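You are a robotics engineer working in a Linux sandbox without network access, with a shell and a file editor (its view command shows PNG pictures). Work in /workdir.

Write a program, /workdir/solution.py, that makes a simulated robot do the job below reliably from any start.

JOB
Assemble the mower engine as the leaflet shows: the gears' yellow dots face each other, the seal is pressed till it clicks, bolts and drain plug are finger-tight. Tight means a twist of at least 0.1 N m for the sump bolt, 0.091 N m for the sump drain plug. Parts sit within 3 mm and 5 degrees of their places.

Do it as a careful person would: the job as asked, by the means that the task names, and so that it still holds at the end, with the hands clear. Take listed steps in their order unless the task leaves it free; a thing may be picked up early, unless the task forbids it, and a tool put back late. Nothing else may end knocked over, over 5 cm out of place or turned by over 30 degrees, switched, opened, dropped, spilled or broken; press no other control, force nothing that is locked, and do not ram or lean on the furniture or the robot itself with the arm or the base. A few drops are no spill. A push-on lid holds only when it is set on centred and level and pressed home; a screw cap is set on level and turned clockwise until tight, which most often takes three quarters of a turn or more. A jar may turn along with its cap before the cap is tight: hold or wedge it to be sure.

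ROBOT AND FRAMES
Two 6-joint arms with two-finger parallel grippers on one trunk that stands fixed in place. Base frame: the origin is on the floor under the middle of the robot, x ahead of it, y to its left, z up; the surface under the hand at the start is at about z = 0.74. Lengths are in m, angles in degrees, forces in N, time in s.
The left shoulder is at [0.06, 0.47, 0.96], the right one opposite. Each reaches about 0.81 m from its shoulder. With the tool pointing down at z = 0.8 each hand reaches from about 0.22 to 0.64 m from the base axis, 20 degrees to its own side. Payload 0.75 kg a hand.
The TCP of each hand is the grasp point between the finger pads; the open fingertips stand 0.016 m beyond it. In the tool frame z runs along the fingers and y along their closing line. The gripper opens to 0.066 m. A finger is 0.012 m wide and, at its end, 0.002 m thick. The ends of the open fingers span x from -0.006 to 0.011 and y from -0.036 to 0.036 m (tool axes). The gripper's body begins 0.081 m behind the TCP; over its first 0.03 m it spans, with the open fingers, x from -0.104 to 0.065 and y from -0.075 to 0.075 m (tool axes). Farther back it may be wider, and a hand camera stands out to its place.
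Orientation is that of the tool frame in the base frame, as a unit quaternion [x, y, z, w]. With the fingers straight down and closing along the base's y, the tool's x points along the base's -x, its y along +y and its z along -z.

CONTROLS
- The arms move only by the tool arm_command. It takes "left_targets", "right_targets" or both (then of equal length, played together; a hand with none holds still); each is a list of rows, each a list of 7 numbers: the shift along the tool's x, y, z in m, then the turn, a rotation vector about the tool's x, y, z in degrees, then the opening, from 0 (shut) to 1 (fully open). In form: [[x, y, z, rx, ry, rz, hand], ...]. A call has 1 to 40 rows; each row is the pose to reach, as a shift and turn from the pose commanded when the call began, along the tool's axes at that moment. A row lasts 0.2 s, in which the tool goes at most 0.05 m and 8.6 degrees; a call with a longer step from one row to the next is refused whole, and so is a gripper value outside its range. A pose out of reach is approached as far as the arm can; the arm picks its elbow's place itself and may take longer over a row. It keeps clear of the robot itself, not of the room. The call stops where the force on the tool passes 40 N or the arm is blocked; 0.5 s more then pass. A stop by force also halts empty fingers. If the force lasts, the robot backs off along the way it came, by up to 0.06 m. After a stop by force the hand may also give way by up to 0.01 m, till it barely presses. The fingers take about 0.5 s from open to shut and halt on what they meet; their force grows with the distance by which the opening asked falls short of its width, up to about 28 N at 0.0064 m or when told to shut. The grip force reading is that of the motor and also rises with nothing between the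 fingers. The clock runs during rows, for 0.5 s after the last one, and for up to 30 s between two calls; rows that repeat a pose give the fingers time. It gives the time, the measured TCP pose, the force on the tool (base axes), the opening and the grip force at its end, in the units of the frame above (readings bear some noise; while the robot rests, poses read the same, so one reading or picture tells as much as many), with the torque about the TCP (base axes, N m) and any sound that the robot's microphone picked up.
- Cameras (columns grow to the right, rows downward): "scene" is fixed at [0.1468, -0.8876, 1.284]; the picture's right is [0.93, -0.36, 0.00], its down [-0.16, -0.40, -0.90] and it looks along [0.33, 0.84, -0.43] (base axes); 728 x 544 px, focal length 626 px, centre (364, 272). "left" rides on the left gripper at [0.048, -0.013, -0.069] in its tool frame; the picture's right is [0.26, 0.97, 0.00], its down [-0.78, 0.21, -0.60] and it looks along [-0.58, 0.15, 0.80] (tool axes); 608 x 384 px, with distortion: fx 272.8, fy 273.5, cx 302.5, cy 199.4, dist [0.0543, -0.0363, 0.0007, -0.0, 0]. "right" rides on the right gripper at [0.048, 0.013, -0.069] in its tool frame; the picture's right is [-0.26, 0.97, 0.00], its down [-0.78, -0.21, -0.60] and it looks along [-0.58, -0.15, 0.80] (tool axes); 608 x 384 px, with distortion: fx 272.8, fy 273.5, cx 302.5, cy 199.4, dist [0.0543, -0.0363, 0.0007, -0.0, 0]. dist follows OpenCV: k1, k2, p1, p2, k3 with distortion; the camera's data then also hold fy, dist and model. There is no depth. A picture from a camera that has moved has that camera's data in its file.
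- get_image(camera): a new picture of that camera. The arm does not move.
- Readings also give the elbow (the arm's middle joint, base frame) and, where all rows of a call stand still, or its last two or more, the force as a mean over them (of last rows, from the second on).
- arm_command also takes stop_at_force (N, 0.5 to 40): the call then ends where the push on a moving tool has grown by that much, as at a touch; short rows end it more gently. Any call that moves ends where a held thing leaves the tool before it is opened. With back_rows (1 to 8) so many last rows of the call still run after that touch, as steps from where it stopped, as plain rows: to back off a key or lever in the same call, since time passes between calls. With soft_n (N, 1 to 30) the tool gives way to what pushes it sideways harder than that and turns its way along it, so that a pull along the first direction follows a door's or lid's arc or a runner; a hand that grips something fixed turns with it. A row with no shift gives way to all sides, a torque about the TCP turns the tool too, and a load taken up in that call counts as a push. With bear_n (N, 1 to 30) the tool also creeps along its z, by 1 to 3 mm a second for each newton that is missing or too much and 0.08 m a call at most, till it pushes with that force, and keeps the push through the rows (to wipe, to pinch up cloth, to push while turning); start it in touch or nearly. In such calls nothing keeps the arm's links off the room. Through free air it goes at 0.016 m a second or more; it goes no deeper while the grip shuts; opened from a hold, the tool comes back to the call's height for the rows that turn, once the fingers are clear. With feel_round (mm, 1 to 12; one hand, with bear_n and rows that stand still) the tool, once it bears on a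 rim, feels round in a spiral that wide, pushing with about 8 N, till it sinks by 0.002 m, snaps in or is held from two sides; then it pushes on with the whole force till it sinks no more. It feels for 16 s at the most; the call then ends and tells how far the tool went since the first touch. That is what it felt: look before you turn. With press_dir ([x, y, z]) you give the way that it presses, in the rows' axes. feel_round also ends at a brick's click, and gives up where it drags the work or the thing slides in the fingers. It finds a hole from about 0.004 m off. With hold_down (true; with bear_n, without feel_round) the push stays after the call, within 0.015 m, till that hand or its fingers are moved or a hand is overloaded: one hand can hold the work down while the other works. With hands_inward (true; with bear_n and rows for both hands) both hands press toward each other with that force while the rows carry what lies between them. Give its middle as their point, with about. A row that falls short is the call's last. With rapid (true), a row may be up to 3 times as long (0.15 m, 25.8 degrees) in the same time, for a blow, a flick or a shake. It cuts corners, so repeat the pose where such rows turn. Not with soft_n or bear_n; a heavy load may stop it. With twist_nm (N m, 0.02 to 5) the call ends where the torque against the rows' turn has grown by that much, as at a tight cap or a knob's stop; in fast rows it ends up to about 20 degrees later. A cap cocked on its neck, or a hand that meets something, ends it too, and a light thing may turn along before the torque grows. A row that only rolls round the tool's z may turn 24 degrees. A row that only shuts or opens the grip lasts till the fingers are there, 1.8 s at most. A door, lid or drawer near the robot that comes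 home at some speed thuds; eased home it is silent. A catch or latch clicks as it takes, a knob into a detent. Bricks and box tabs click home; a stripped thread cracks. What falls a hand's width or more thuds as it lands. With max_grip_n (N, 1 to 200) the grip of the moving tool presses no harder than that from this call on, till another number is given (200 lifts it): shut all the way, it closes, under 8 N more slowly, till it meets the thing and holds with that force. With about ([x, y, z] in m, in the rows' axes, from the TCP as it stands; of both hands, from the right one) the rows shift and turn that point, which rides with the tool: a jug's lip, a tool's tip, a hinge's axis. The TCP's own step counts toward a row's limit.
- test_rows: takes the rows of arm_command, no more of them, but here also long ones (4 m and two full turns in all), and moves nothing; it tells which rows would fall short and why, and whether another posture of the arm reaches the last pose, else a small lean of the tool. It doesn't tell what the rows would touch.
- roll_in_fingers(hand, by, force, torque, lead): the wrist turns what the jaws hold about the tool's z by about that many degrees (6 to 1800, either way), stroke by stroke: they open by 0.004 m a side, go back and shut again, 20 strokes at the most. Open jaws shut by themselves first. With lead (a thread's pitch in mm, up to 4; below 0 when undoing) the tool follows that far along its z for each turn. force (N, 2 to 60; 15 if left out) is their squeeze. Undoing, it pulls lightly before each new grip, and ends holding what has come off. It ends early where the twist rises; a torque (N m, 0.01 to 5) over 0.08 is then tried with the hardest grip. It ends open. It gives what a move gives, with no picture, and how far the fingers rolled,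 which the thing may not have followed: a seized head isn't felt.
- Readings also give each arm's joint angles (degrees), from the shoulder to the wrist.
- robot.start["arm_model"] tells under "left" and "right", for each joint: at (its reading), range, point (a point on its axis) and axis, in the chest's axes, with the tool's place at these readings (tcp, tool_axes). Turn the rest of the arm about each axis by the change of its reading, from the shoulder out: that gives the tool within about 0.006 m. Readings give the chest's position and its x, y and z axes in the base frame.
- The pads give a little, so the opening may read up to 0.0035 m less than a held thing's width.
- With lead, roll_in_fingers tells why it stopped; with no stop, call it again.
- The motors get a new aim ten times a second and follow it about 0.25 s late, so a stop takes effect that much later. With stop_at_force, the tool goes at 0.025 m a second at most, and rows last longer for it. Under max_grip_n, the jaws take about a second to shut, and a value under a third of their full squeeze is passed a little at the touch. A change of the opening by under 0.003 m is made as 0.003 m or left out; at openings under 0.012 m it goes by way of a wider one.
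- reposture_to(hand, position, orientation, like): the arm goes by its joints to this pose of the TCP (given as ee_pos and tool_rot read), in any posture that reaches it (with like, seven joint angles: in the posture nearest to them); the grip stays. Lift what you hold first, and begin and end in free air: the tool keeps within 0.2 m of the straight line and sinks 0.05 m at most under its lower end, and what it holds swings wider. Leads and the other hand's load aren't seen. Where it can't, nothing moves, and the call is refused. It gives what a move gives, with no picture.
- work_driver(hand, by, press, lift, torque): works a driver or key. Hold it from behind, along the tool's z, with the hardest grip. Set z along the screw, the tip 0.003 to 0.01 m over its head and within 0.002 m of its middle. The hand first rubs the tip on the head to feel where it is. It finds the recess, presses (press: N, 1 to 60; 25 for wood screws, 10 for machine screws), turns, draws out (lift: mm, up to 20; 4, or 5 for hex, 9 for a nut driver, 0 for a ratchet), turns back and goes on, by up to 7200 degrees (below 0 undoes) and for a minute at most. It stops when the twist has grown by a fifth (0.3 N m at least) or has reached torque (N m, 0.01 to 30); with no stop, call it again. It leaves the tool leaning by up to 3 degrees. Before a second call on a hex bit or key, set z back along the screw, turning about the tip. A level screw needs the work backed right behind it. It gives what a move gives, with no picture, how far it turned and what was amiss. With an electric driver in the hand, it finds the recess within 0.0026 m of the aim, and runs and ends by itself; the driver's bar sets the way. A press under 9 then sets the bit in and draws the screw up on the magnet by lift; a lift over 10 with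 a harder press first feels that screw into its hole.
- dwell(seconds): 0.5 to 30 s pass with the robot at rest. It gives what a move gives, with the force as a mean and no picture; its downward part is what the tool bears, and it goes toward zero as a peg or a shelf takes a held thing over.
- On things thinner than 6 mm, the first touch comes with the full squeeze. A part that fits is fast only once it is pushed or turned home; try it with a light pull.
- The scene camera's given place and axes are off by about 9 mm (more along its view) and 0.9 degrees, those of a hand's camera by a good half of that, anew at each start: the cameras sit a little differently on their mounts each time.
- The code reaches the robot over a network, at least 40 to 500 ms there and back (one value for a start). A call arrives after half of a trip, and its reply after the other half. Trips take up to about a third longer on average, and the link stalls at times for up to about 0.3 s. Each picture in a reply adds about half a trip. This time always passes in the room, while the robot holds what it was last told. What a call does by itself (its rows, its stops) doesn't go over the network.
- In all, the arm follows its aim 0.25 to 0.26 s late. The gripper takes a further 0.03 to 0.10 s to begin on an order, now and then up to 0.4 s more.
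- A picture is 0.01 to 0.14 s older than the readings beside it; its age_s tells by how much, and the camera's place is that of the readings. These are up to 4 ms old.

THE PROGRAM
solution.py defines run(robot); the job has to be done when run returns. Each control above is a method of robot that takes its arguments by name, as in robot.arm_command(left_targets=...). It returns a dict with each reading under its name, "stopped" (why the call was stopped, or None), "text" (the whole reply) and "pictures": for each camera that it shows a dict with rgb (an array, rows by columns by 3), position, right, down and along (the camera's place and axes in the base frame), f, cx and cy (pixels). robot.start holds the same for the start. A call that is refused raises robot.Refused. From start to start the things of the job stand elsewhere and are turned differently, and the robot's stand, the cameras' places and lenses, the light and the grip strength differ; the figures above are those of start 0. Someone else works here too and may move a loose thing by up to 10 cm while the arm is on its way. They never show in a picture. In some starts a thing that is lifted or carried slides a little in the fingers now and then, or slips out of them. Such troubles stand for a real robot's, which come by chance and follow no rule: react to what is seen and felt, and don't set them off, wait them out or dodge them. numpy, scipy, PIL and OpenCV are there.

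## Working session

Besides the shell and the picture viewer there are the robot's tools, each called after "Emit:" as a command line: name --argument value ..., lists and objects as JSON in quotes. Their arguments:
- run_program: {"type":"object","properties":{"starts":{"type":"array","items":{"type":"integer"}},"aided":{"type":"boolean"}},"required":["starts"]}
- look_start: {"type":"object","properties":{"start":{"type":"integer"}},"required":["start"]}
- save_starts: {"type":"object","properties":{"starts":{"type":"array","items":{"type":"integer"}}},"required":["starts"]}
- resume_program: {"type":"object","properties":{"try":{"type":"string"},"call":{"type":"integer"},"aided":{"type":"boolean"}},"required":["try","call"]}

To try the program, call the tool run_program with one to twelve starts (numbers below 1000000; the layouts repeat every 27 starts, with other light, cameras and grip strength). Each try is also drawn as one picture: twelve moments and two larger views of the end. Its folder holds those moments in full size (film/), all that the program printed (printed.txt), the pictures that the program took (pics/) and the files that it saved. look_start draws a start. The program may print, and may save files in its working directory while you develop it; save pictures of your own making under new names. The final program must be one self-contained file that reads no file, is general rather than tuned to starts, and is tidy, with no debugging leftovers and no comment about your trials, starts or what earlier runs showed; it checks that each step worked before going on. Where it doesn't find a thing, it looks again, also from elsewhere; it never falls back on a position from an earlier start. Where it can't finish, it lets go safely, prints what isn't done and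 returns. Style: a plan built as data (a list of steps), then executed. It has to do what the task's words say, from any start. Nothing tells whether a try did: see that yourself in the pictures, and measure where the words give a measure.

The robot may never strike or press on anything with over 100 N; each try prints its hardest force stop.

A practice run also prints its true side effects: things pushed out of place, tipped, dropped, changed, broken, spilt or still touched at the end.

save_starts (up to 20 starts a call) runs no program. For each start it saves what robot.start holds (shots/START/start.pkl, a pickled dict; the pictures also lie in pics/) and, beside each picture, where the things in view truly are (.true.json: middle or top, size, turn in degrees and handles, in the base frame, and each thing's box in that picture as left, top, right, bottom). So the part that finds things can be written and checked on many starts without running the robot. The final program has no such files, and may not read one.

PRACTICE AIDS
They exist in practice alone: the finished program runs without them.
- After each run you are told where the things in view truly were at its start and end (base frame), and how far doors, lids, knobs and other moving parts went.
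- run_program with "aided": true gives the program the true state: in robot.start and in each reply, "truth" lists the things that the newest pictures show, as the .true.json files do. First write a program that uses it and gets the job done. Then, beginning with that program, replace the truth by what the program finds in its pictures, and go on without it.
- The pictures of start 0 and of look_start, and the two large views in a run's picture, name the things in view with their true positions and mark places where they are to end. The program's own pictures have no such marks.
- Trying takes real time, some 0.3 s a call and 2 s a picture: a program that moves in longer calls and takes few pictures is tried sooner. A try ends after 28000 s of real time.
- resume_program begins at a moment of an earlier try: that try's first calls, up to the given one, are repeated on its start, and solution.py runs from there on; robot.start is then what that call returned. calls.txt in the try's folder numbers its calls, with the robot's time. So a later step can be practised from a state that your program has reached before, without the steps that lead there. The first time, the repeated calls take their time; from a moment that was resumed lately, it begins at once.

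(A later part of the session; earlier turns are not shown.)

```bash
cd /workdir/dev/src; cat h_room.py i_plan.py
```

```text
# ---------------------------------------------------------------------------- room for the hand

def section(x0, x1, y0, y1, z, step, filled=False):
    """Points round a rectangle across the tool, or all over it; in millimetres."""
    xs, ys = (np.linspace(a, b, int((b - a) / step) + 2) for a, b in ((x0, x1), (y0, y1)))
    return [(x, y, z) for x in xs for y in ys if filled or x in (x0, x1) or y in (y0, y1)]


FINGER_DEPTHS, FINGER_SIDES = (-15.5, 45, 81), ((-1.5, -23, -27), (9.5, 21, 21), (0, 5.5, 8), (2.3, 28, 28))
FINGER_SKIN = np.vstack([section(*(np.interp(-z, FINGER_DEPTHS, side) for side in FINGER_SIDES), z, 3 + (15.5 - z) / 8)
                         for z in (15.5, 12.5, 9, 5, 0, -6, -13, -21, -30, -40, -51, -63, -75)]) * MM
BODY_SKIN = np.vstack([section(*sides, 14, filled=True) for sides in (
    (-20, 20, -78, 78, -79), (-38, 32, -78, 78, -92), (40, 58, -28, 28, -77), (67, 67, -28, 28, -88),
    (-106, -60, -28, 28, -97), (-122, -122, -28, 28, -126))] + [section(-48, 48, -48, 48, z, 24) for z in (-140, -170, -200, -230)]) * MM
# The robot's own body reaches to this x, up to this height.
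TRUNK, TRUNK_TOP = 0.168, 0.97


def hand_points(width):
    """Points on the hand at this opening, in the tool's frame."""
    finger = FINGER_SKIN + [0, width / 2, 0]
    return np.vstack([finger, finger * [1, -1, 1], BODY_SKIN])


class Relief:
    """The heights of the things on the bench, grown sideways by several margins."""

    CORNER, SIZE, MARGINS = np.array([0.1, -0.8]), (900, 1600), np.array([0, 1, 2, 3, 5, 8, 12])

    def __init__(self, things):
        heights = np.zeros(self.SIZE, np.float32)
        heights[:round((TRUNK - self.CORNER[0]) / MM) - 6] = TRUNK_TOP
        for thing in things:
            points = carry(thing.T, thing.shape.cloud)
            np.maximum.at(heights, self.cells(points), points[:, 2].astype(np.float32))
        heights = cv2.morphologyEx(heights, cv2.MORPH_CLOSE, np.ones((3, 3)))
        self.maps = np.dstack([cv2.dilate(heights, cv2.getStructuringElement(cv2.MORPH_ELLIPSE, (2 * m + 1,) * 2))
                               for m in self.MARGINS])

    def cells(self, points):
        return tuple(np.clip((points[..., k] - self.CORNER[k]) / MM + 0.5, 0, self.SIZE[k] - 1).astype(int) for k in (0, 1))

    def room(self, poses, points, upright, floor):
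        """For each pose of these points, how near they come to a thing; room above one counts upright times."""
        placed = (points @ np.swapaxes(poses[..., :3, :3], -1, -2) + poses[..., None, :3, 3]).astype(np.float32)
        over = np.maximum(placed[..., 2:] - self.maps[self.cells(placed)], 0)
        room = np.hypot(self.MARGINS.astype(np.float32) * MM, upright * over).min((-1, -2))
        return np.where(placed[..., 2].min(-1) > BENCH + floor, np.minimum(room, 12 * MM), 0)

    def free_spots(self, bench, radius):
        """Places in the middle of the bench that are open for this radius, the most open first."""
        free = np.zeros(self.SIZE, np.uint8)
        cv2.fillConvexPoly(free, cv2.convexHull(np.int32(self.cells(bench)[::-1]).T.copy()), 1)
        places = np.array(list(itertools.product(np.arange(0.26, 0.62, 0.01), np.arange(-0.42, 0.42, 0.01))))
        room = cv2.distanceTransform(free * (self.maps[..., 0] == 0), cv2.DIST_L2, 5)[self.cells(places)] * MM
        spots = []
        for i in np.argsort(-room)[:(room > radius).sum()]:
            if all(norm(places[i] - spot) > 35 * MM for spot in spots):
                spots.append(places[i])
        return spots


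# ---------------------------------------------------------------------------- grips

# How a kind is held: the width between the fingers, how far down its axis the fingertips go and its greatest
# width across the fingers' way (mm), and the tool's pitches to that axis. A kind's first hold seats it. The others,
# at a cost, only move it on the bench: the tool may be rolled, and the thing lie askew till the fingers shut.
Hold = namedtuple('Hold', 'width floor across pitches cost roll askew', defaults=(range(0, 41, 10), 0, 0, 0))
ANY_PITCH = range(0, 141, 10)
HOLDS = {
    'timing gear': [Hold(38, 4, 42)], 'camshaft': [Hold(14, 54, 14, range(0, 71, 10))], 'governor gear': [Hold(43, 1.5, 47)],
    'sleeve': [Hold(12, 9.5, 12, ANY_PITCH)], 'washer': [Hold(35, -0.5, 36)], 'bearing': [Hold(42, 3, 44)],
    'dowel': [Hold(10, 9.5, 10, ANY_PITCH), Hold(10, 12, 10, ANY_PITCH, 1)], 'gasket': [Hold(17.5, -1.5, 19)], 'cover': [Hold(45, 27, 46, range(0, 46, 5))],
    'plug': [Hold(16, 11.2, 18.5, ANY_PITCH)], 'seal': [Hold(35.8, 2.5, 36)], 'pulley': [Hold(52, 8, 54)],
    'bolt': [Hold(13, 40.3, 15, ANY_PITCH), Hold(49, 19.5, 50, (82, 90, 98), 3, 90),
             *(Hold(8, floor, 8 + abs(askew) / 3.5, range(30, 141, 6), (30 - floor) / 8 + (askew / 25) ** 2, 0, askew)
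               for floor in (19, 13, 7, 1) for askew in (0, 18, -18, 35, -35, 50, -50))],
}
BURDENS = {'camshaft': 0.45, 'cover': 0.45}
# A firm grip buckles the gasket and squashes the seal: the fingers shut on them only to this width.
GENTLE = {'gasket': 17 * MM, 'seal': 34 * MM}
# How far apart (mm) the fingertips stand on a part to press it down.
PRESSING = {'timing gear': 27, 'sleeve': 0, 'washer': 27, 'bearing': 27, 'dowel': 0, 'cover': 39, 'seal': 27, 'pulley': 22}
REMEDIES = {'gasket': 'coax', **dict.fromkeys(PRESSING, 'press')}


def awkwardness(arm, tools, rise, relief=None, width=OPEN, burden=0.0):
    """The cost of each of these tool poses, to be come down to from this much higher with the fingers so wide."""
    cost = np.full(len(tools), np.inf)
    slant, skew = np.arccos(np.clip(-tools[:, 2, 2], -1, 1)), np.abs(tools[:, 2, 1])
    some = np.flatnonzero((slant < 56 * DEG) & (skew < 0.7))
    low, high = arm.rough_joints(tools[some]), arm.rough_joints(pose(UP * rise) @ tools[some])
    leeway = np.minimum(arm.chain.leeway(low), arm.chain.leeway(high))
    strain = np.maximum(arm.chain.strain(low, tools[some], burden) - arm.STRENGTH + 0.1, 0)
    off_trunk = (tools[some, 0, :3] @ BODY_SKIN.T).min(1) + tools[some, 0, 3] - TRUNK
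    cost[some] = np.where((leeway > 1.5 * DEG) & (np.abs(low - high).max(-1) < 60 * DEG) & (off_trunk > 0),
                          (np.maximum(15 * DEG - leeway, 0) / (7 * DEG)) ** 2 + 3 * strain + 4 * np.exp(-off_trunk / (8 * MM)), np.inf)
    if relief:
        some = np.isfinite(cost)
        room = relief.room(tools[some], hand_points(width), 3.0, -1.6 * MM - 5 * MM * skew[some])
        cost[some] += np.where(room > 0.5 * MM, 12 * np.exp(-room / (1.5 * MM)) + (12 * MM - room) / (30 * MM), np.inf)
    # The wrist is softest against a slant across the arm.
    sideways = np.cross(unit((tools[:, :3, 3] - arm.chain.shoulder) * [1, 1, 0]), tools[:, :3, 2])[:, 2]
    return cost + (slant / (25 * DEG)) ** 2 + (skew / 0.2) ** 2 + (sideways / 0.4) ** 2


def grip_sites(kind):
    """Where and facing which way the fingers may take a kind. The cover swings unless its boss is held by two of its twelve flats."""
    if kind != 'gasket':
        step = 30 if kind == 'cover' else 6 if kind in THREADED else 10
        return np.array([pose(rotation=rot_z(heading * DEG)) for heading in range(0, 360, step)])
    band, eyes = Shape(1).line(belt(WALL, 0), 0, 1, 0).edges, np.array(DOWELS_AT + BOLTS_AT)
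    band = band[norm(band[:, None, :2] - eyes).argmin(0)]
    return np.array([pose((np.r_[eye, 0] + 0.7 * outward) * MM, rot_z(bearing(along * way)))
                     for eye, along, outward in zip(eyes, band[:, 3:6], band[:, 6:]) for way in (1, -1)])


def fouls(kind, hold, grip):
    """Whether the shutting fingers would meet a wider piece of the thing than the one that they are to hold."""
    x, y, z = (carry(inverse(squared(grip, hold)), SHAPES[kind].cloud) / MM).T
    back, front, inner = (np.interp(-z, FINGER_DEPTHS, side) for side in FINGER_SIDES[:3])
    between = (x > back - 2.5) & (x < front + 2.5) & (z < 17)
    return sum((side * y - inner).max(initial=0, where=between) for side in (1, -1)) > hold.width + 2


@functools.cache
def grips(kind, hold):
    """The tool's poses in the frame of a thing that it holds so, by pitch and site."""
    sites, table = grip_sites(kind), []
    for pitch in np.union1d(hold.pitches, np.negative(hold.pitches)) * DEG:
        axes = tool_axes(0, pitch)
        pad = np.array([4, 0, 15 - (3 - 5 * abs(np.cos(pitch)) if hold.cost else 4 * abs(np.sin(pitch)))])
        if hold.floor < 0:
            # Only the lower corner of a slanting fingertip gets at the edge of a thin thing.
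            pad = pad - [3.5 * np.sign(np.round(axes[2, 0], 3)), 0, 0]
        lowest = ((np.array([(-1, 0, 15), (9, 0, 15), (-4, 0, 7), (10.5, 0, 7)]) - pad) @ axes[2]).min()
        table.append(sites @ pose(UP * (hold.floor - lowest) * MM, axes @ rot_z((hold.roll + hold.askew) * DEG)) @ pose(-pad * MM))
    return np.array([row for row in table if not (hold.cost and fouls(kind, hold, row[0]))])


def squared(grip, hold):
    """What becomes of a grip once the fingers have shut."""
    return turned(grip, rot(grip[:3, 2] * -hold.askew * DEG), carry(grip, [4 * MM, 0, 0]))


def drawbacks(kind, hold, grips):
    """The cost of grips that slant on a thin thing, take the gasket elsewhere than at a dowel's eye,
    take a hexagon by its corners, or hide a bolt's shank behind its head."""
    if hold.floor < 0:
        elsewhere = norm(grips[..., :2, 3] - feet(kind)[0, :2]) > 20 * MM
        return 12 * (1 + grips[..., 2, 2]) + 15.0 * elsewhere
    if kind not in THREADED or hold.cost:
        return 0.0
    off_flats = wrap(np.arctan2(grips[..., 1, 0], grips[..., 0, 0]), 60 * DEG) / (30 * DEG)
    end_on = np.abs(grips[..., 2, :3] @ unit(np.array([44, 0, -82]))) > np.cos(27 * DEG)
    return 2.0 * off_flats ** 2 if kind == 'plug' else 0.5 * off_flats ** 2 + 5.0 * end_on


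def grip_costs(arm, kind, hold, T, rise, relief=None, spare=3 * MM):
    table = grips(kind, hold)
    costs = awkwardness(arm, T @ table.reshape(-1, 4, 4), rise, relief, hold.across * MM + 2 * spare, BURDENS.get(kind, 0))
    return costs.reshape(table.shape[:2]) + hold.cost + drawbacks(kind, hold, table)


# ---------------------------------------------------------------------------- the plan

# Where a part goes in the engine's frame: its place, and the heights of its foot where it has to find a way in,
# where it is let go and where it ends (all in mm); how hard it may be pushed (N); its turn; what is done to it then.
Step = namedtuple('Step', 'kind at mouths release seat force turn finish', defaults=(0, 0.0, None))
CRANK_END, CRANK_STEP, DOWEL_END = 146, 120, 82.7
PLAN = [
    Step('timing gear', (0, 0), [CRANK_END, CRANK_STEP], 61.6, 61.6, 14, bearing(CAM_AT)),
    Step('camshaft', CAM_AT, [39], 27, 27, 8, bearing(CAM_AT) + np.pi),
    Step('governor gear', GOVERNOR_AT, [86.5], 62.8, 62.8, 8),
    Step('sleeve', GOVERNOR_AT, [86.5], 73.5, 73.5, 5),
    Step('washer', (0, 0), [CRANK_END], 122, 75.6),
    Step('bearing', (0, 0), [CRANK_END, CRANK_STEP], 112, 77.6, 8, finish='press'),
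    *(Step('dowel', at, [RIM], 64, 62.7, 26, finish='press') for at in DOWELS_AT),
    Step('gasket', (0, 0), [DOWEL_END], 81.5, RIM),
    Step('cover', (0, 0), [CRANK_END, 111.5, 88, DOWEL_END], 73.5, 73.5, 14),
    *(Step('bolt', at, [98.2], 70, 60.3, 5, finish='screw') for at in BOLTS_AT),
    Step('plug', PLUG_AT, [103.8], 104.3, 95.2, finish='screw'),
    Step('seal', (0, 0), [CRANK_END], 122, 108, finish='press'),
    Step('pulley', (0, 0), [CRANK_END], 119.9, 119.9, 20),
]
HOVER, THREAD, FIRST_TURN = 30 * MM, 1.25 * MM, 40 * DEG
DETOUR, ATTEMPTS = 3.0, 6

Pick = namedtuple('Pick', 'cost arm hold grip')


def cheapest(options):
    return min(options, key=lambda option: option[0])


def clearance(step, height):
    """How far above this height a hand is clear of the engine."""
    return (step.mouths[0] + 12 - height) * MM


class Routes:
    """The ways in which the arms can bring a part to its place."""

    def __init__(self, shop, step, thing):
        self.arms, self.thing, self.kind, self.hold = shop.arms, thing, step.kind, HOLDS[step.kind][0]
        self.relief, self.burden = shop.relief(thing), BURDENS.get(step.kind, 0)
        self.spots = self.relief.free_spots(shop.bench, norm(thing.shape.cloud - thing.shape.cloud.mean(0)).max() + 6 * MM)
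        self.goal, self.rise = shop.place_of(step, step.release), clearance(step, step.release)
        self.seats = [grip_costs(arm, self.kind, self.hold, self.goal, self.rise, self.relief, 1.5 * MM)
                      + self.keeling(grips(self.kind, self.hold)) for arm in self.arms]
        if self.kind not in KEYED:
            self.seats = [costs.min(1, keepdims=True) for costs in self.seats]
        self.least = np.min(self.seats) + (0 if 0 in LOOKS[self.kind].leans else 5)

    def keeling(self, grips):
        """The cost of pushing a dowel home with slanting fingers."""
        return (np.arccos(np.clip(-grips[..., 2, 2], -1, 1)) / (15 * DEG)) ** 2 * (self.kind == 'dowel')

    def picks(self, T, hold, relief, onward=(0, 0)):
        for arm, then in zip(self.arms, onward):
            costs = grip_costs(arm, self.kind, hold, T, HOVER, relief) + then
            best = np.unravel_index(costs.argmin(), costs.shape)
            yield Pick(costs[best], arm, hold, grips(self.kind, hold)[best])

    def direct(self, T, relief=None):
        return cheapest(self.picks(T, self.hold, relief, self.seats))

    def easiest(self):
        return cheapest(self.picks(self.thing.T, self.hold, self.relief))

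    def best_pick(self, detour):
        """The pick that leads straight to the seat, unless a stop on the bench makes all easier."""
        best, easy = self.direct(self.thing.T, self.relief), []
        for hold in HOLDS[self.kind]:
            if cheapest([best, *easy]).cost > hold.cost:
                easy += self.picks(self.thing.T, hold, self.relief)
        for pick in sorted(easy, key=lambda pick: pick.cost)[:3]:
            if pick.cost + detour + self.least < best.cost:
                onward, _ = self.stopover(pick.arm, squared(pick.grip, pick.hold), pick.hold)
                best = cheapest([best, pick._replace(cost=pick.cost + detour + onward)])
        return best

    def seating(self, arm, grip, hold):
        """The cost of seating the part from this grip, and its pose for that."""
        goals = np.array([spun(self.goal, turn) for turn in np.arange(0, 1 if self.kind in KEYED else 360, 5) * DEG])
        costs = awkwardness(arm, goals @ grip, self.rise, self.relief, (hold.across + 3) * MM, self.burden)
        if self.kind == 'plug':
            costs = np.max([np.roll(costs, turn) for turn in range(round(FIRST_TURN / (5 * DEG)) + 1)], axis=0)
        return cheapest(zip(costs + (drawbacks(self.kind, hold, grip) + self.keeling(grip) if hold == self.hold else np.inf), goals))

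    def stopover(self, arm, grip, hold):
        """The cost of going on from this grip by way of a place on the bench, and the part's pose there."""
        turns, lying = [rot_z(turn) for turn in np.arange(0, 360, 15) * DEG], lean(self.thing.T) > 70 * DEG
        rests = turns * (0 in LOOKS[self.kind].leans) + [R @ self.thing.T[:3, :3] for R in turns if lying]
        rests = [set_on_bench(self.thing.at(pose(rotation=R))).T for R in rests]
        guesses = []
        for spot in self.spots:
            poses = pose([*spot, 0]) @ rests
            costs = awkwardness(arm, poses @ grip, HOVER, burden=self.burden)
            some = np.argsort(costs)[:min(np.isfinite(costs).sum(), 12 if lying or self.kind in KEYED else 1)]
            guesses += [(costs[i] + self.direct(poses[i]).cost, poses[i]) for i in some]
        best = np.inf, None
        for guess, T in sorted(guesses, key=lambda guess: guess[0]):
            if guess < best[0] - 0.7:
                down = awkwardness(arm, shifted(T, UP * 2.5 * MM)[None] @ grip, HOVER, self.relief, (hold.across + 6) * MM, self.burden)[0]
                best = cheapest([best, (down + self.direct(T, self.relief).cost, T)])
        return best
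```

```bash
cd /workdir/dev/src; sed -n 1,330p j_shop.py
```

```text
# ---------------------------------------------------------------------------- the work

PAD, TIP = np.array([4, 0, 13]) * MM, np.array([4, 0, 15]) * MM
SEEN, PLAIN, FLUSH = 0.62, 0.85, 2 * MM


def slacks(sideways, height, tilt, spin):
    """Weights for a nudge, from how much is allowed in mm and degrees."""
    return np.diag(1 / np.r_[np.array([sideways, sideways, height]) * MM, np.array([tilt, tilt, spin]) * DEG])


def stroke_for(tool):
    """How far the fingers can roll a hexagon in one go."""
    return (120 if tool[2, 2] < -np.cos(7 * DEG) else 60) * DEG


class Load:
    """A thing in the fingers."""

    def __init__(self, arm, thing, hold, grip):
        self.arm, self.thing, self.hold, self.origin = arm, thing, hold, thing.T
        self.score = self.usual = 1.2
        inside = inverse(arm.tool) @ thing.T
        pinched = carry(inside, carry(grip, PAD))
        if not hold.roll:
            inside = turned(inside, righting(inside[:3, 2], unit(inside[:3, 2] * [1, 0, 1])), pinched)
        if thing.kind in THREADED:
            inside = spun(inside, wrap(bearing(inside[1, :2]) - 90 * DEG, 60 * DEG))
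        self.inside = self.at_first = shifted(inside, [0, -pinched[1], 0])

    @property
    def T(self):
        return self.arm.tool @ self.inside

    @property
    def grip(self):
        return inverse(self.inside)

    @property
    def lost(self):
        return self.score < 0.5 or self.arm.width < (0.75 * self.hold.width - 1.5) * MM

    def tool_for(self, T):
        return T @ self.grip

    def tool_to_rest(self, T):
        """The tool's pose for setting it down. If it has swung too far, the bench has to turn it back."""
        return T @ inverse(self.at_first) if self.arm.joints_for(self.tool_for(T)) is None else self.tool_for(T)

    def measure(self, others, doubt=0.93, earlier=None):
        """Looks how the thing lies in the fingers; under this share of its usual score, also whether it has slid or swung."""
        view = self.arm.look()
        views = [view]
        if earlier:
            earlier.T = view.T
            views.append(earlier)
        axes, pinch, own = view.tool[:3, :3], carry(view.tool, PAD), self.T[:3, 2]

        def merit(fit):
            """The farther off a fit is, the better it has to be."""
            moved = norm(self.thing.at(fit[1]).points(50) - self.thing.at(self.T).points(50)).mean()
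            return fit[0] - min(moved / (16 * MM), 0.27)

        def drawn(T):
            thing, lever = self.thing.at(T), T[:3, 3] - pinch
            likely = np.vstack([freedom((0.7, 0.3, 0.7), (2 if thing.kind == 'gasket' else 0.5, 2, 0), axes, lever),
                                np.r_[np.cross(own, lever), own] * DEG])
            thing.T = refine(T, sightings(thing, views, others, 8 * MM), likely, (5, 3, 2, 1.5, 1.5))
            return rate(thing, sightings(thing, views, others), others), thing.T

        score, T = drawn(self.T)
        if score < doubt * self.usual:
            sights = sightings(self.thing.at(self.T), views, others, 25 * MM)
            swings = [axes[:, 1] * a for a in range(-32, 33, 4)]
            if self.thing.kind == 'gasket':
                swings += [axis * a for axis in (own, axes[:, 0]) for a in range(-12, 13, 2)]
            slides = np.array([np.r_[axes @ [x, 0, z], 0, 0, 0] for x in range(-9, 10) for z in range(-10, 11)]) * MM
            guesses = [search([turned(self.T, rot(swing * DEG), pinch)], sights, slides, 1.5 * MM) for swing in swings]
            fits = [drawn(drawn(guess)[1]) for guess, _ in sorted(guesses, key=lambda guess: -guess[1])[:5]]
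            other = max(fits, key=lambda fit: fit[0])  #dev
            note('slid?', score, other[0], gap(self.inside, inverse(view.tool) @ other[1]) / SCALE) if other[0] > score + 0.1 else 0  #dev
            score, T = max([(score, T), *fits], key=merit)
        note('measure', self.thing.kind, gap(self.inside, inverse(view.tool) @ T) / SCALE, score, self.arm.width / MM, view=view, things=[self.thing.at(T), self.thing.at(self.T)])  #dev
        self.score, self.usual = score, max(score, self.usual)
        if score > 0.5:
            self.inside = inverse(view.tool) @ T
        return view

    def check(self, others):
        before, view = self.inside, self.measure(others)
        if self.thing.kind in SLIM and (self.score < 0.5 or norm(gap(before, self.inside)[:3]) > 1.5 * MM):
            # What lies behind a slim part may be taken for it, but not in two pictures from different heights.
            self.inside = before
            self.arm.lift(15 * MM)
            self.measure(others, earlier=view)
        if self.lost:
            raise Trouble('the %s is not in the fingers' % self.thing.kind)


class Shop:
    """The two arms and what is known of the things on the bench."""

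    def __init__(self, robot):
        self.robot = robot
        self.arms = [Arm(robot, hand) for hand in ('left', 'right')]
        self.things, self.mounted, self.bench, self.surveys = [], [], None, 0
        self.busy, self.load = None, None

    @property
    def loose(self):
        return [thing for thing in self.things if thing.kind not in FIXTURES and thing not in self.mounted]

    def others(self, without):
        return [thing for thing in self.things if thing is not without]

    def relief(self, without=None):
        """The other things, as the hand has to keep clear of them. It may touch what the thin washer lies on."""
        thin = without and without.kind == 'washer'
        return Relief([other.at(shifted(other.T, -UP * 4 * MM)) if thin and rests_on(without, other) else other
                       for other in self.others(without)])

    def place_of(self, step, height):
        for thing in self.things:
            if thing.kind == 'crankcase':
                return thing.T @ pose(np.r_[step.at, height] * MM, rot_z(step.turn))
        raise Trouble('the crankcase is not to be seen')

    # ------------------------------------------------------------------------ getting about

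    def move(self, arm, goal, opening=None):
        """Brings an arm to these readings by a way that is clear of everything, and sets the fingers once it is up."""
        load, opening = self.load if self.load and self.load.arm is arm else None, arm.opening if opening is None else opening
        relief, points = self.relief(load and load.thing), hand_points(max(arm.width, opening))
        if load:
            points = np.vstack([points, load.thing.at(load.inside).points(400)])

        def room(way):
            return relief.room(np.array([arm.tool_pose(q) for q in way]), points, 0.6, 12 * MM)

        def across(i, j, arch):
            t = np.linspace(0, 1, int(np.abs((up[i] - down[j]) * [3, 3, 2, 1, 1, 0.7]).sum() / (5 * DEG)) + 3)[:, None]
            return up[i] + (down[j] - up[i]) * t - np.sin(np.pi * t) * SHOULDER * arch * 5 * DEG

        if arm is not self.busy:
            # A stop of the other arm may have reset this one's commanded pose.
            self.busy, arm.sure = arm, False
        arm.resume()
        if load and arm.strained:
            self.draw_in()
        up, down = arm.ladder(arm.q), arm.ladder(goal)
        rungs = [range(room(ladder).argmax(), len(ladder), 2) for ladder in (up, down)]
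        best = -1.0, None
        for choice in sorted(itertools.product(*rungs, (0, 1, 2, 4)), key=lambda c: c[0] + c[1] + 2.5 * c[2]):
            best = max(best, (room(across(*choice)).min(), choice))
            if best[0] > 11 * MM:
                break
        note('move', arm.hand, best) if best[0] < 11 * MM else 0  #dev
        if best[0] < 2 * MM:
            raise Trouble('there is no clear way for the %s arm' % arm.hand)
        i, j, _ = best[1]
        rising, over, sinking = (arm.paced(way, pace) if len(way) > 1 else []
                                 for way, pace in ((up[:i + 1], 0.55), (across(*best[1]), 1.0), (down[j::-1], 0.55)))
        onward = over + sinking + [goal]
        for path, fingers in [(rising, arm.opening), (onward, opening)] if rising and opening > arm.opening else [(rising + onward, opening)]:
            if not arm.follow(path, opening=fingers):
                raise Trouble('the %s arm was stopped on its way' % arm.hand)

    def draw_in(self):
        """Hauls the load toward the shoulder, high enough to pass over what is in the way."""
        arm, relief = self.load.arm, self.relief(self.load.thing)
        inward, points = unit((arm.chain.shoulder - arm.tool[:3, 3]) * [1, 1, 0]), self.load.thing.at(self.load.inside).points()
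        for rise in np.arange(30, 150, 10) * MM:
            way = np.array([shifted(arm.tool, UP * rise + inward * step * MM) for step in range(-10, 120, 10)])
            if relief.room(way, points, 0.6, 12 * MM).min() > 11 * MM:
                break
        arm.haul(shifted(arm.tool, UP * rise))

    def travel(self, arm, T, opening=None):
        """Brings a tool to a pose, with the other arm out of the way."""
        goal = arm.joints_for(T)
        if goal is None:
            raise Trouble('the %s arm does not reach' % arm.hand)
        self.park([other for other in self.arms if other is not arm])
        self.move(arm, goal, opening)

    def stand_over(self, point, tip, opening, rise, without=None, rolling=False, shunned=()):
        """Brings a point of a hand over a point, as upright as it reaches; returns the arm and its pose down there."""
        relief, options = self.relief(without), []
        stances = [(0, turn) for turn in range(-150, 151, 15)] + list(itertools.product(range(2, 33, 2), (0, -15, 15, -30, 30)))
        for arm, (slant, turn) in itertools.product(self.arms, np.array(stances) * DEG):
            axes = tool_axes(bearing(point - arm.chain.shoulder) + turn, slant)
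            # Slanting fingers dip as they roll.
            tool = pose(point + UP * rolling * np.sin(slant) * 10 * MM, axes) @ pose(-tip)
            sweep = np.array([spun(tool, side * stroke_for(tool) / 2) for side in ((-1, 0, 1) if rolling else (0,))])
            cost = awkwardness(arm, sweep, rise, relief, opening).max() + slant / (4 * DEG) + abs(turn) / (90 * DEG)
            cost += sum(12 * np.exp(-norm(carry(tool, arm.mount[:3, 3]) - view.eye) / (60 * MM)) for view in shunned)
            options.append((cost + 0.5 * (arm is not self.busy), arm, tool))
        cost, arm, tool = cheapest(options)
        note('stand', arm.hand, cost, float(np.arccos(-tool[2, 2]) / DEG))  #dev
        if not np.isfinite(cost):
            raise Trouble('no hand reaches the engine')
        self.travel(arm, shifted(tool, UP * rise), opening)
        return arm, tool

    def park(self, arms):
        for arm in sorted(arms, key=lambda arm: -arm.side * arm.tool[1, 3]):
            if np.abs(arm.q - station(arm, *PARK))[:5].max() > 5 * DEG:
                self.move(arm, station(arm, *PARK))

    # ------------------------------------------------------------------------ looking

    def survey(self):
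        """Pictures of the whole bench from both hands, each time from other places."""
        aside = np.array([3, 0, 0, 0, 0, 12]) * DEG * (0, 1, -1, 2, -2)[self.surveys % 5]
        views, self.surveys = [], self.surveys + 1
        self.park(self.arms)
        for arm in self.arms:
            for place in SURVEY:
                self.move(arm, np.clip(station(arm, *place) + aside, Chain.LOW, Chain.HIGH), OPEN)
                views.append(arm.look())
            self.park([arm])
        return views

    def get_ready(self):
        views = self.survey()
        while calibrate(self.arms, views) < 20:
            if self.surveys == 3:
                raise Trouble('the grain of the bench does not show')
            views += self.survey()
        for arm in self.arms:
            find_fingertips(arm, views)
        self.things, self.bench = find_all(views, EVERYTHING, [])
        keep(self, views)  #dev

    def take_stock(self):
        """Looks the bench over again, and seeks the things that are not where they were."""
        views = self.survey()
        for thing in self.loose:
            seen = fit(thing, views, self.things)
            note('stock', thing.kind, thing.middle, seen.score) if seen.score < 0.9 else 0  #dev
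            if seen.score > 0.8:
                thing.T = seen.T
            else:
                self.things.remove(thing)
        missing = Counter(EVERYTHING) - Counter(thing.kind for thing in self.things)
        found = find_all(views, list(missing.elements()), self.things, self.bench)[0]
        note('found', *[(t.kind, t.middle / MM, float(lean(t.T) / DEG), t.score) for t in found])  #dev
        self.things += found
        keep(self, views)  #dev

    def recognise(self, arm, thing):
        """Looks whether a thing is still about where it was, and notes more exactly where."""
        view = arm.look()
        seen = fit(thing, [view], self.things, 3 * MM, respin=False)
        if seen.score < 0.85:
            other = fit(thing, [view], self.things, 12 * MM)
            seen = other if other.score > seen.score + 0.1 else seen
        note('recognise', thing.kind, gap(thing.T, seen.T) / SCALE, seen.score, view=view, things=[seen])  #dev
        if seen.score < SEEN:
            raise Trouble('the %s is not where it was' % thing.kind)
        thing.T = seen.T

    def gauge(self, step, thing):
        """Looks how high a part stands over its seat; from elsewhere too, if that is not plain to see."""
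        seat, others, views = self.place_of(step, step.seat), self.others(thing), []
        there = thing.at(spun(seat, bearing((inverse(seat) @ thing.T)[:, 0])))
        ahead = np.array([-0.6, 0, 0.8]) * max(65 * MM, 1.3 * thing.radius)
        for attempt in range(3):
            if attempt or step.kind in BROAD:
                self.stand_over(there.middle, ahead, OPEN, 0.0, shunned=views)
            views.append(self.busy.look())
            highest = step.mouths[0] if attempt == 2 else step.release
            seen = fit_on_axis(there, views, others, max(highest - step.seat, 24) * MM)
            proud = (carry(seen.T, feet(step.kind))[:, 2] - seat[2, 3]).max()
            note('gauge', thing.kind, gap(seat, seen.T) / SCALE, proud / MM, seen.score, view=views[-1], things=[seen])  #dev
            if seen.score > PLAIN and (attempt or not FLUSH < proud < 2 * FLUSH):
                break
        if seen.score < (0.8 if step.kind in BROAD else SEEN):
            self.mounted.remove(thing)
            raise Trouble('the %s does not show in its place' % step.kind)
        thing.T = seen.T
        return proud

    # ------------------------------------------------------------------------ handling

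    def close_on(self, thing, pick):
        """From right above, goes down to a thing and grips it."""
        arm, tool = pick.arm, thing.T @ pick.grip
        near = shifted(tool, UP * np.clip(thing.points()[:, 2].max() - carry(tool, PAD)[2] + 5 * MM, 8 * MM, 22 * MM))
        arm.glide(near)
        arm.settle(near, carry(near, PAD), slacks(1, 1.5, 1.5, 1.5), 5)
        if pick.hold.floor < 0:
            # A thin thing may need the fingertips right on the bench, but they must not drag there.
            arm.poise(tool, carry(tool, PAD), slacks(0.8, 1.2, 1, 1))
            arm.dip(arm.tool[2, 3] - tool[2, 3] + 0.7 * MM)
            note('touch', gap(arm.tool, tool) / SCALE, arm.force)  #dev
            arm.relax()
        else:
            arm.glide(tool, 0.03)
            arm.settle(tool, carry(tool, PAD), slacks(1, 0.7, 1.5, 1.5), 6)
        note('at grip', gap(arm.tool, tool) / SCALE)  #dev
        self.recognise(arm, thing)
        if norm(carry(thing.T @ pick.grip, PAD) - carry(tool, PAD)) > 4 * MM:
            raise Trouble('the %s has moved under the fingers' % thing.kind)
        if thing.kind in GENTLE:
            arm.pinch(GENTLE[thing.kind])
        else:
            arm.grip(0.0)
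        arm.burden = BURDENS.get(thing.kind, 0.0)
        self.load = Load(arm, thing, pick.hold, squared(pick.grip, pick.hold))
        note('shut', arm.width / MM, arm.reply[arm.hand + '_finger_force'], gap(inverse(pick.grip), self.load.inside) / SCALE)  #dev

    def take(self, thing, pick):
        arm, relief = pick.arm, self.relief(thing)
        widths = np.minimum(pick.hold.across * MM + np.array([12, 9, 6]) * MM, OPEN)
        _, opening = cheapest((awkwardness(arm, thing.T @ pick.grip[None], HOVER, relief, w)[0] - w / (8 * MM), w) for w in widths)
        self.travel(arm, shifted(thing.T @ pick.grip, UP * HOVER), opening)
        self.recognise(arm, thing)
        self.close_on(thing, pick)
        if arm.strained:
            self.draw_in()
        else:
            arm.lift(HOVER)
        self.load.check(self.others(thing))

    def let_go(self, rise):
        load, arm = self.load, self.load.arm
        arm.relax()
```

```bash
cd /workdir/dev/src; sed -n 331,624p j_shop.py
```

```text
        load.thing.T, self.load, arm.burden = load.T, None, 0.0
        arm.grip(min(max(load.hold.across * MM, arm.width) + 5 * MM, OPEN))
        arm.lift(rise)

    def put_down(self, T):
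        load, arm = self.load, self.load.arm
        self.travel(arm, shifted(load.tool_to_rest(T), UP * HOVER))
        load.measure(self.others(load.thing))
        tool = load.tool_to_rest(T)
        arm.glide(shifted(tool, UP * 6 * MM))
        arm.settle(shifted(tool, UP * 6 * MM), T[:3, 3], slacks(1.5, 2, 1, 3), 3)
        arm.glide(shifted(tool, UP * -1 * MM), 0.02, free=False)
        note('down', gap(load.T, T) / SCALE)  #dev
        self.let_go(HOVER)
        load.thing.T = pose([*load.thing.T[:2, 3], T[2, 3]], T[:3, :3])

    def lay_aside(self):
        """Sets the load down on a free place, or else where it came from."""
        load = self.load
        routes = Routes(self, next(step for step in PLAN if step.kind == load.thing.kind), load.thing)
        spot = None if load.thing.kind in BROAD else routes.stopover(load.arm, load.grip, load.hold)[1]
        self.put_down(load.origin if spot is None else spot)

    def uncover(self, thing):
        """Lays aside what lies on a thing."""
        for other in self.loose:
            if rests_on(other, thing):
                self.take(other, Routes(self, next(step for step in PLAN if step.kind == other.kind), other).easiest())
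                self.lay_aside()
                self.recognise(self.busy, other)

    def bring(self, routes, detour):
        """Carries the load over its place and returns its pose for letting go; or sets it down for a better grip."""
        load, arm = self.load, self.load.arm
        for _ in range(4):
            grip = load.grip
            cost, goal = routes.seating(arm, grip, load.hold)
            onward, spot = routes.stopover(arm, grip, load.hold) if cost > routes.least + detour else (np.inf, None)
            if onward + detour < cost:
                self.put_down(spot)
                return self.recognise(arm, load.thing)
            if not np.isfinite(cost):
                break
            self.travel(arm, shifted(load.tool_for(goal), UP * routes.rise))
            load.check(self.others(load.thing))
            if norm(gap(grip, load.grip)[3:]) < 3 * DEG:
                return goal
        raise Trouble('the %s lies badly in the fingers' % load.thing.kind)

    def fetch(self, step):
        """Brings a part for this step over its place; returns its pose for letting go."""
        parts = [thing for thing in self.loose if thing.kind == step.kind]
        for thing in parts:
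            self.uncover(thing)
        for detour in DETOUR * np.array([1, 4, 8, 100]):
            options = [Routes(self, step, thing) for thing in parts]
            pick, routes = min(((routes.best_pick(detour), routes) for routes in options), key=lambda option: option[0].cost)
            note('pick', step.kind, pick.arm.hand, pick.cost, pick.hold, float(np.arccos(-(routes.thing.T @ pick.grip)[2, 2]) / DEG))  #dev
            if not np.isfinite(pick.cost):
                break
            self.take(routes.thing, pick)
            goal, parts = self.bring(routes, detour), [routes.thing]
            if goal is not None:
                return goal
        raise Trouble('no hand can bring the %s to its place' % step.kind)

    # ------------------------------------------------------------------------ fitting

    def mount(self, step):
        if all(thing.kind != step.kind for thing in self.loose):
            # What is nowhere on the bench may be in its place.
            self.things.append(Thing(step.kind, self.place_of(step, step.seat)))
            return self.mounted.append(self.things[-1])
        goal = self.fetch(step)
        Insertion(self, step, goal).run()
        self.mounted.append(self.load.thing)
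        self.let_go(max(HOVER, clearance(step, step.release)))

    def screw(self, step, thing, proud):
        """Turns a hexagon clockwise, stroke by stroke, till the wrist twice in a row feels it tight."""
        hold, seat, tip = HOLDS[step.kind][0], self.place_of(step, step.seat), np.array([0, 0, 11 * MM])
        opening = (hold.across + 7) * MM
        arm, home = self.stand_over(carry(seat, UP * (hold.floor + 5.5) * MM), tip, opening, HOVER + proud, thing, True)
        stroke = stroke_for(home)
        arm.glide(spun(shifted(home, UP * (proud + 14 * MM)), -stroke / 2))
        tight = 0
        for count in range(int(10 * 360 * DEG / stroke)):
            tool = spun(shifted(home, UP * max(proud - THREAD * count * stroke / (360 * DEG), 0)), -stroke / 2)
            if count == 0 or not arm.sure:
                arm.glide(tool, 0.03)
            arm.settle(tool, carry(tool, tip), slacks(1.6, 1.5, 4, 4), 3)
            before = arm.q[5]  #dev
            tight = 0 if arm.roll(stroke, 0.0, twist_nm=0.15) else tight + 1
            gripped = 0.75 * hold.width < arm.width / MM < hold.across + 1
            note('stroke', count, (arm.q[5] - before) / DEG, arm.width / MM, gap(arm.tool, tool)[:3] / MM, arm.force) if tight or not gripped or count % 8 == 0 else 0  #dev
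            if tight:
                arm.grip(opening)
            else:
                arm.roll(-stroke, opening)
            if tight == 2 or not gripped:
                break
        arm.glide(shifted(home, UP * HOVER))
        if tight < 2 or not gripped:
            raise Trouble('the %s does not get tight' % step.kind)

    def touch(self, point, proud, opening, rise, thing):
        """Sets the fingertips on a thing that is so much higher than a point; returns the arm and its pose at the point."""
        arm, tool = self.stand_over(point, TIP, opening, rise, thing)
        # Of slanting fingertips only one corner bears.
        tool = tool @ pose([-5 * MM * np.tanh(np.arccos(min(-tool[2, 2], 1)) / (3 * DEG)), 0, 0])
        arm.settle(shifted(tool, UP * rise), point + UP * rise, slacks(1, 2, 1, 3), 4)
        arm.poise(shifted(tool, UP * proud), point + UP * proud, slacks(0.7, 1.5, 1, 3), 6 * MM)
        arm.dip(arm.tool[2, 3] - tool[2, 3] - proud + 2 * MM)
        note('touched', gap(tool, arm.tool) / SCALE, arm.force)  #dev
        return arm, tool

    def press(self, step, thing, proud):
        """Presses a part home with the fingertips."""
        top = carry(self.place_of(step, step.seat), UP * thing.shape.high[2])
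        rise = max(HOVER, proud + 14 * MM, clearance(step, step.seat + thing.shape.high[2] / MM))
        arm, home = self.touch(top, max(proud, 0), PRESSING[step.kind] * MM, rise, thing)
        arm.shove(shifted(home, -UP * 3 * MM), 32 if step.kind == 'seal' else 26 if step.finish else 14)
        note('pressed', gap(home, arm.tool) / SCALE, arm.force)  #dev
        arm.relax()
        arm.glide(shifted(home, UP * rise))

    def coax(self, step, thing, proud):
        """Slides the gasket about under a fingertip, till an eye that rests on its dowel drops over it."""
        eyes, pins = (carry(T, feet(step.kind)) for T in (thing.T, self.place_of(step, step.seat)))
        k = max((0, 1), key=lambda k: (eyes[k, 2] > pins[k, 2] + proud / 2, -norm((eyes[k] - pins[k])[:2])))
        arm, tool = self.touch(eyes[k] + unit(eyes[1 - k] - eyes[k]) * 8.5 * MM + UP * thing.shape.high[2], 0.0, 0.0, HOVER, thing)
        way = (pins[k] - eyes[k]) * [1, 1, 0] - UP * 4 * MM
        ring = [way + level(turn) * min(0.6 + turn / 5, 2.5) * MM for turn in np.arange(0, 15, 0.6)]
        arm.follow(arm.readings([shifted(tool, by) for by in [way * t - UP * 4 * MM * (1 - t) for t in eased(8)] + ring]), free=False)
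        note('coaxed', k, way / MM, gap(tool, arm.tool) / SCALE, arm.force)  #dev
        arm.glide(shifted(tool, way + UP * HOVER))

    def secure(self, step, thing):
        """Finishes a part that has been set in; says whether it is home, or has to be set in anew."""
        flush = FLUSH * (2.25 if step.kind == 'seal' else 1.75 if step.kind in (*THREADED, 'gasket') else 1.25)
        proud, remedy = self.gauge(step, thing), step.finish or REMEDIES.get(step.kind)

        def silent():
            return step.kind == 'seal' and not any(arm.clicks for arm in self.arms)

        for count in range(5 if step.kind == 'gasket' else 2):
            if remedy and (proud > flush or silent() or (step.finish and not count)):
                getattr(self, remedy)(step, thing, proud)
                proud = self.gauge(step, thing)
        seat = self.place_of(step, step.seat)
        spin = bearing((inverse(seat) @ thing.T)[:, 0])
        if proud < flush and not silent() and (abs(spin) < 3 * DEG or step.kind not in KEYED):
            thing.T = spun(seat, spin)
            return True
        if step.finish:
            raise Trouble('the %s does not go home' % step.kind)
        return False

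    # ------------------------------------------------------------------------ the job

    def free_hands(self):
        """Sets down what a hand may still hold; returns the load that it has lost."""
        if self.load:
            self.load.measure(self.others(self.load.thing))
            if self.load.arm.width > 2 * MM and not (self.load.lost and self.load.thing.kind in GENTLE):
                self.lay_aside()
        lost, self.load = self.load, None
        for arm in self.arms:
            arm.burden = 0.0
        return lost

    def carry_out(self, number, step):
        troubled = False
        for arm in self.arms:
            arm.clicks = 0
        for _ in range(ATTEMPTS):
            try:
                lost = self.free_hands()
                if lost and norm((lost.T - self.place_of(step, 0))[:2, 3]) < 15 * MM:
                    # It may have dropped into its place.
                    lost.thing.T = lost.T
                    self.mounted.append(lost.thing)
                if len(self.mounted) == number:
                    if troubled:
                        self.take_stock()
                    self.mount(step)
                if self.secure(step, self.mounted[number]):
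                    return
                note('AGAIN')  #dev
                self.mounted.pop()
                troubled = False
            except Trouble as trouble:
                note('TROUBLE', trouble)  #dev
                print('Trouble: %s.' % trouble)
                troubled = True
        raise Trouble('the %s could not be fitted' % step.kind)


class Insertion:
    """Leads the load down its axis to the pose for letting go."""

    def __init__(self, shop, step, goal):
        self.load, self.arm, self.others = shop.load, shop.load.arm, shop.others(shop.load.thing)
        self.step, self.goal, self.feet = step, goal, feet(step.kind)
        self.slack = slacks(0.5, 1.2, *((0.5, 0.25) if step.kind in BROAD else (1, 1 if step.kind in KEYED else 4)))

    def part_at(self, height):
        return shifted(self.goal, UP * (height - self.step.release) * MM)

    def tool_at(self, height):
        return self.load.tool_for(self.part_at(height))

    @property
    def height(self):
        return (carry(self.load.T, self.feet)[:, 2].max() - self.goal[2, 3]) / MM + self.step.release

    @property
    def astray(self):
        return norm((carry(self.load.T, self.feet) - carry(self.goal, self.feet))[:, :2]).max()

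    def lower(self, mouth, aside):
        """Aims at a mouth, or so much beside it, and dips the part in."""
        part = spun(shifted(self.part_at(mouth), aside), aside[0] / (60 * MM) * (mouth == DOWEL_END))
        self.arm.poise(self.load.tool_for(part), carry(part, self.feet.mean(0)), self.slack)
        note('over mouth', gap(self.load.T, part) / SCALE)  #dev
        self.arm.dip((self.height - max(mouth - 8, self.step.release - 2.5)) * MM)
        note('dipped', self.height - mouth, gap(self.load.T, self.part_at(self.height)) / SCALE, self.arm.force)  #dev

    def enters(self, mouth, attempt):
        """Tries a mouth, each time a little elsewhere; says whether the part is in it."""
        arm, step = self.arm, self.step
        if attempt:
            arm.glide(shifted(arm.tool, UP * max(mouth + 5 - self.height, 1) * MM), 0.03)
            if step.kind in SLIM:
                self.load.check(self.others)
        if self.height > mouth + 2 or attempt:
            self.lower(mouth, level(attempt * 137.5 * DEG) * np.sqrt(max(attempt - 1, 0)) * 0.6 * MM)
        inside = max(mouth - 4, step.release + 2)
        if step.kind not in SLIM:
            arm.shove(self.tool_at(inside - 0.5), step.force)
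            self.load.measure(self.others)
            return self.height < inside and self.astray < 6 * MM
        # Pushed hard against the rim, a slim part would keel over in the fingers.
        for depth, force in ((0.2 * (1 - attempt), 8), (1.5, step.force)):
            if self.height < mouth - depth:
                arm.shove(self.tool_at(inside - 0.5), min(force, step.force), 2.5 * MM)
        return self.height < inside and self.astray < 4 * MM and (step.kind != 'plug' or self.caught())

    def caught(self):
        """The plug has nothing to guide it, so it gets its first turn here; then it has to withstand a light pull."""
        arm, part = self.arm, self.part_at(self.height - 2.5)
        arm.follow(arm.readings([self.load.tool_for(spun(part, -FIRST_TURN * t)) for t in eased(10)]), free=False)
        before = self.height
        arm.glide(shifted(arm.tool, UP * 6 * MM), 0.02, free=False)
        note('pulled', self.height - before, self.arm.force)  #dev
        return self.height < before + 2

    def run(self):
        arm, step = self.arm, self.step
        if step.kind == 'gasket':
            # It would buckle if it were pushed or pulled on its dowels in the grip.
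            arm.glide(self.tool_at(step.mouths[0] + 8))
            self.load.check(self.others)
            return self.lower(step.mouths[0], np.zeros(3))
        for mouth in step.mouths:
            if not any(self.enters(mouth, attempt) or self.load.lost for attempt in range(10)):
                raise Trouble('the %s does not go in' % step.kind)
            if self.load.lost:
                return
        if self.height > step.release + 1.5 and step.kind != 'plug':
            arm.glide(self.tool_at(step.release - 3 * (step.release == step.seat)), 0.03, free=False)
            if step.release > CRANK_STEP:
                arm.settle(self.tool_at(step.release), self.goal[:3, 3], self.slack, 4)
            arm.shove(self.tool_at(step.release + 1.5), step.force)
        if step.kind == 'dowel':
            # It keeps the lean that it is left with.
            arm.settle(self.tool_at(self.height), carry(self.tool_at(self.height), PAD), slacks(0.6, 3, 3, 5), 4)
        note('seated', self.height - step.release, gap(self.load.T, self.part_at(self.height)) / SCALE, arm.force)  #dev


def run(robot):
    shop, done = Shop(robot), 0
    try:
        shop.get_ready()
        for number, step in enumerate(PLAN):
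            shop.carry_out(number, step)
            done += 1
    except (Trouble, robot.Refused) as trouble:
        print('Stopped, as %s. Not done: %s.' % (trouble, ', '.join(step.kind for step in PLAN[done:])))
    for tidy in (shop.free_hands, lambda: shop.park(shop.arms)):
        try:
            tidy()
        except (Trouble, robot.Refused) as trouble:
            print('The hands may not be clear, as %s.' % trouble)
```

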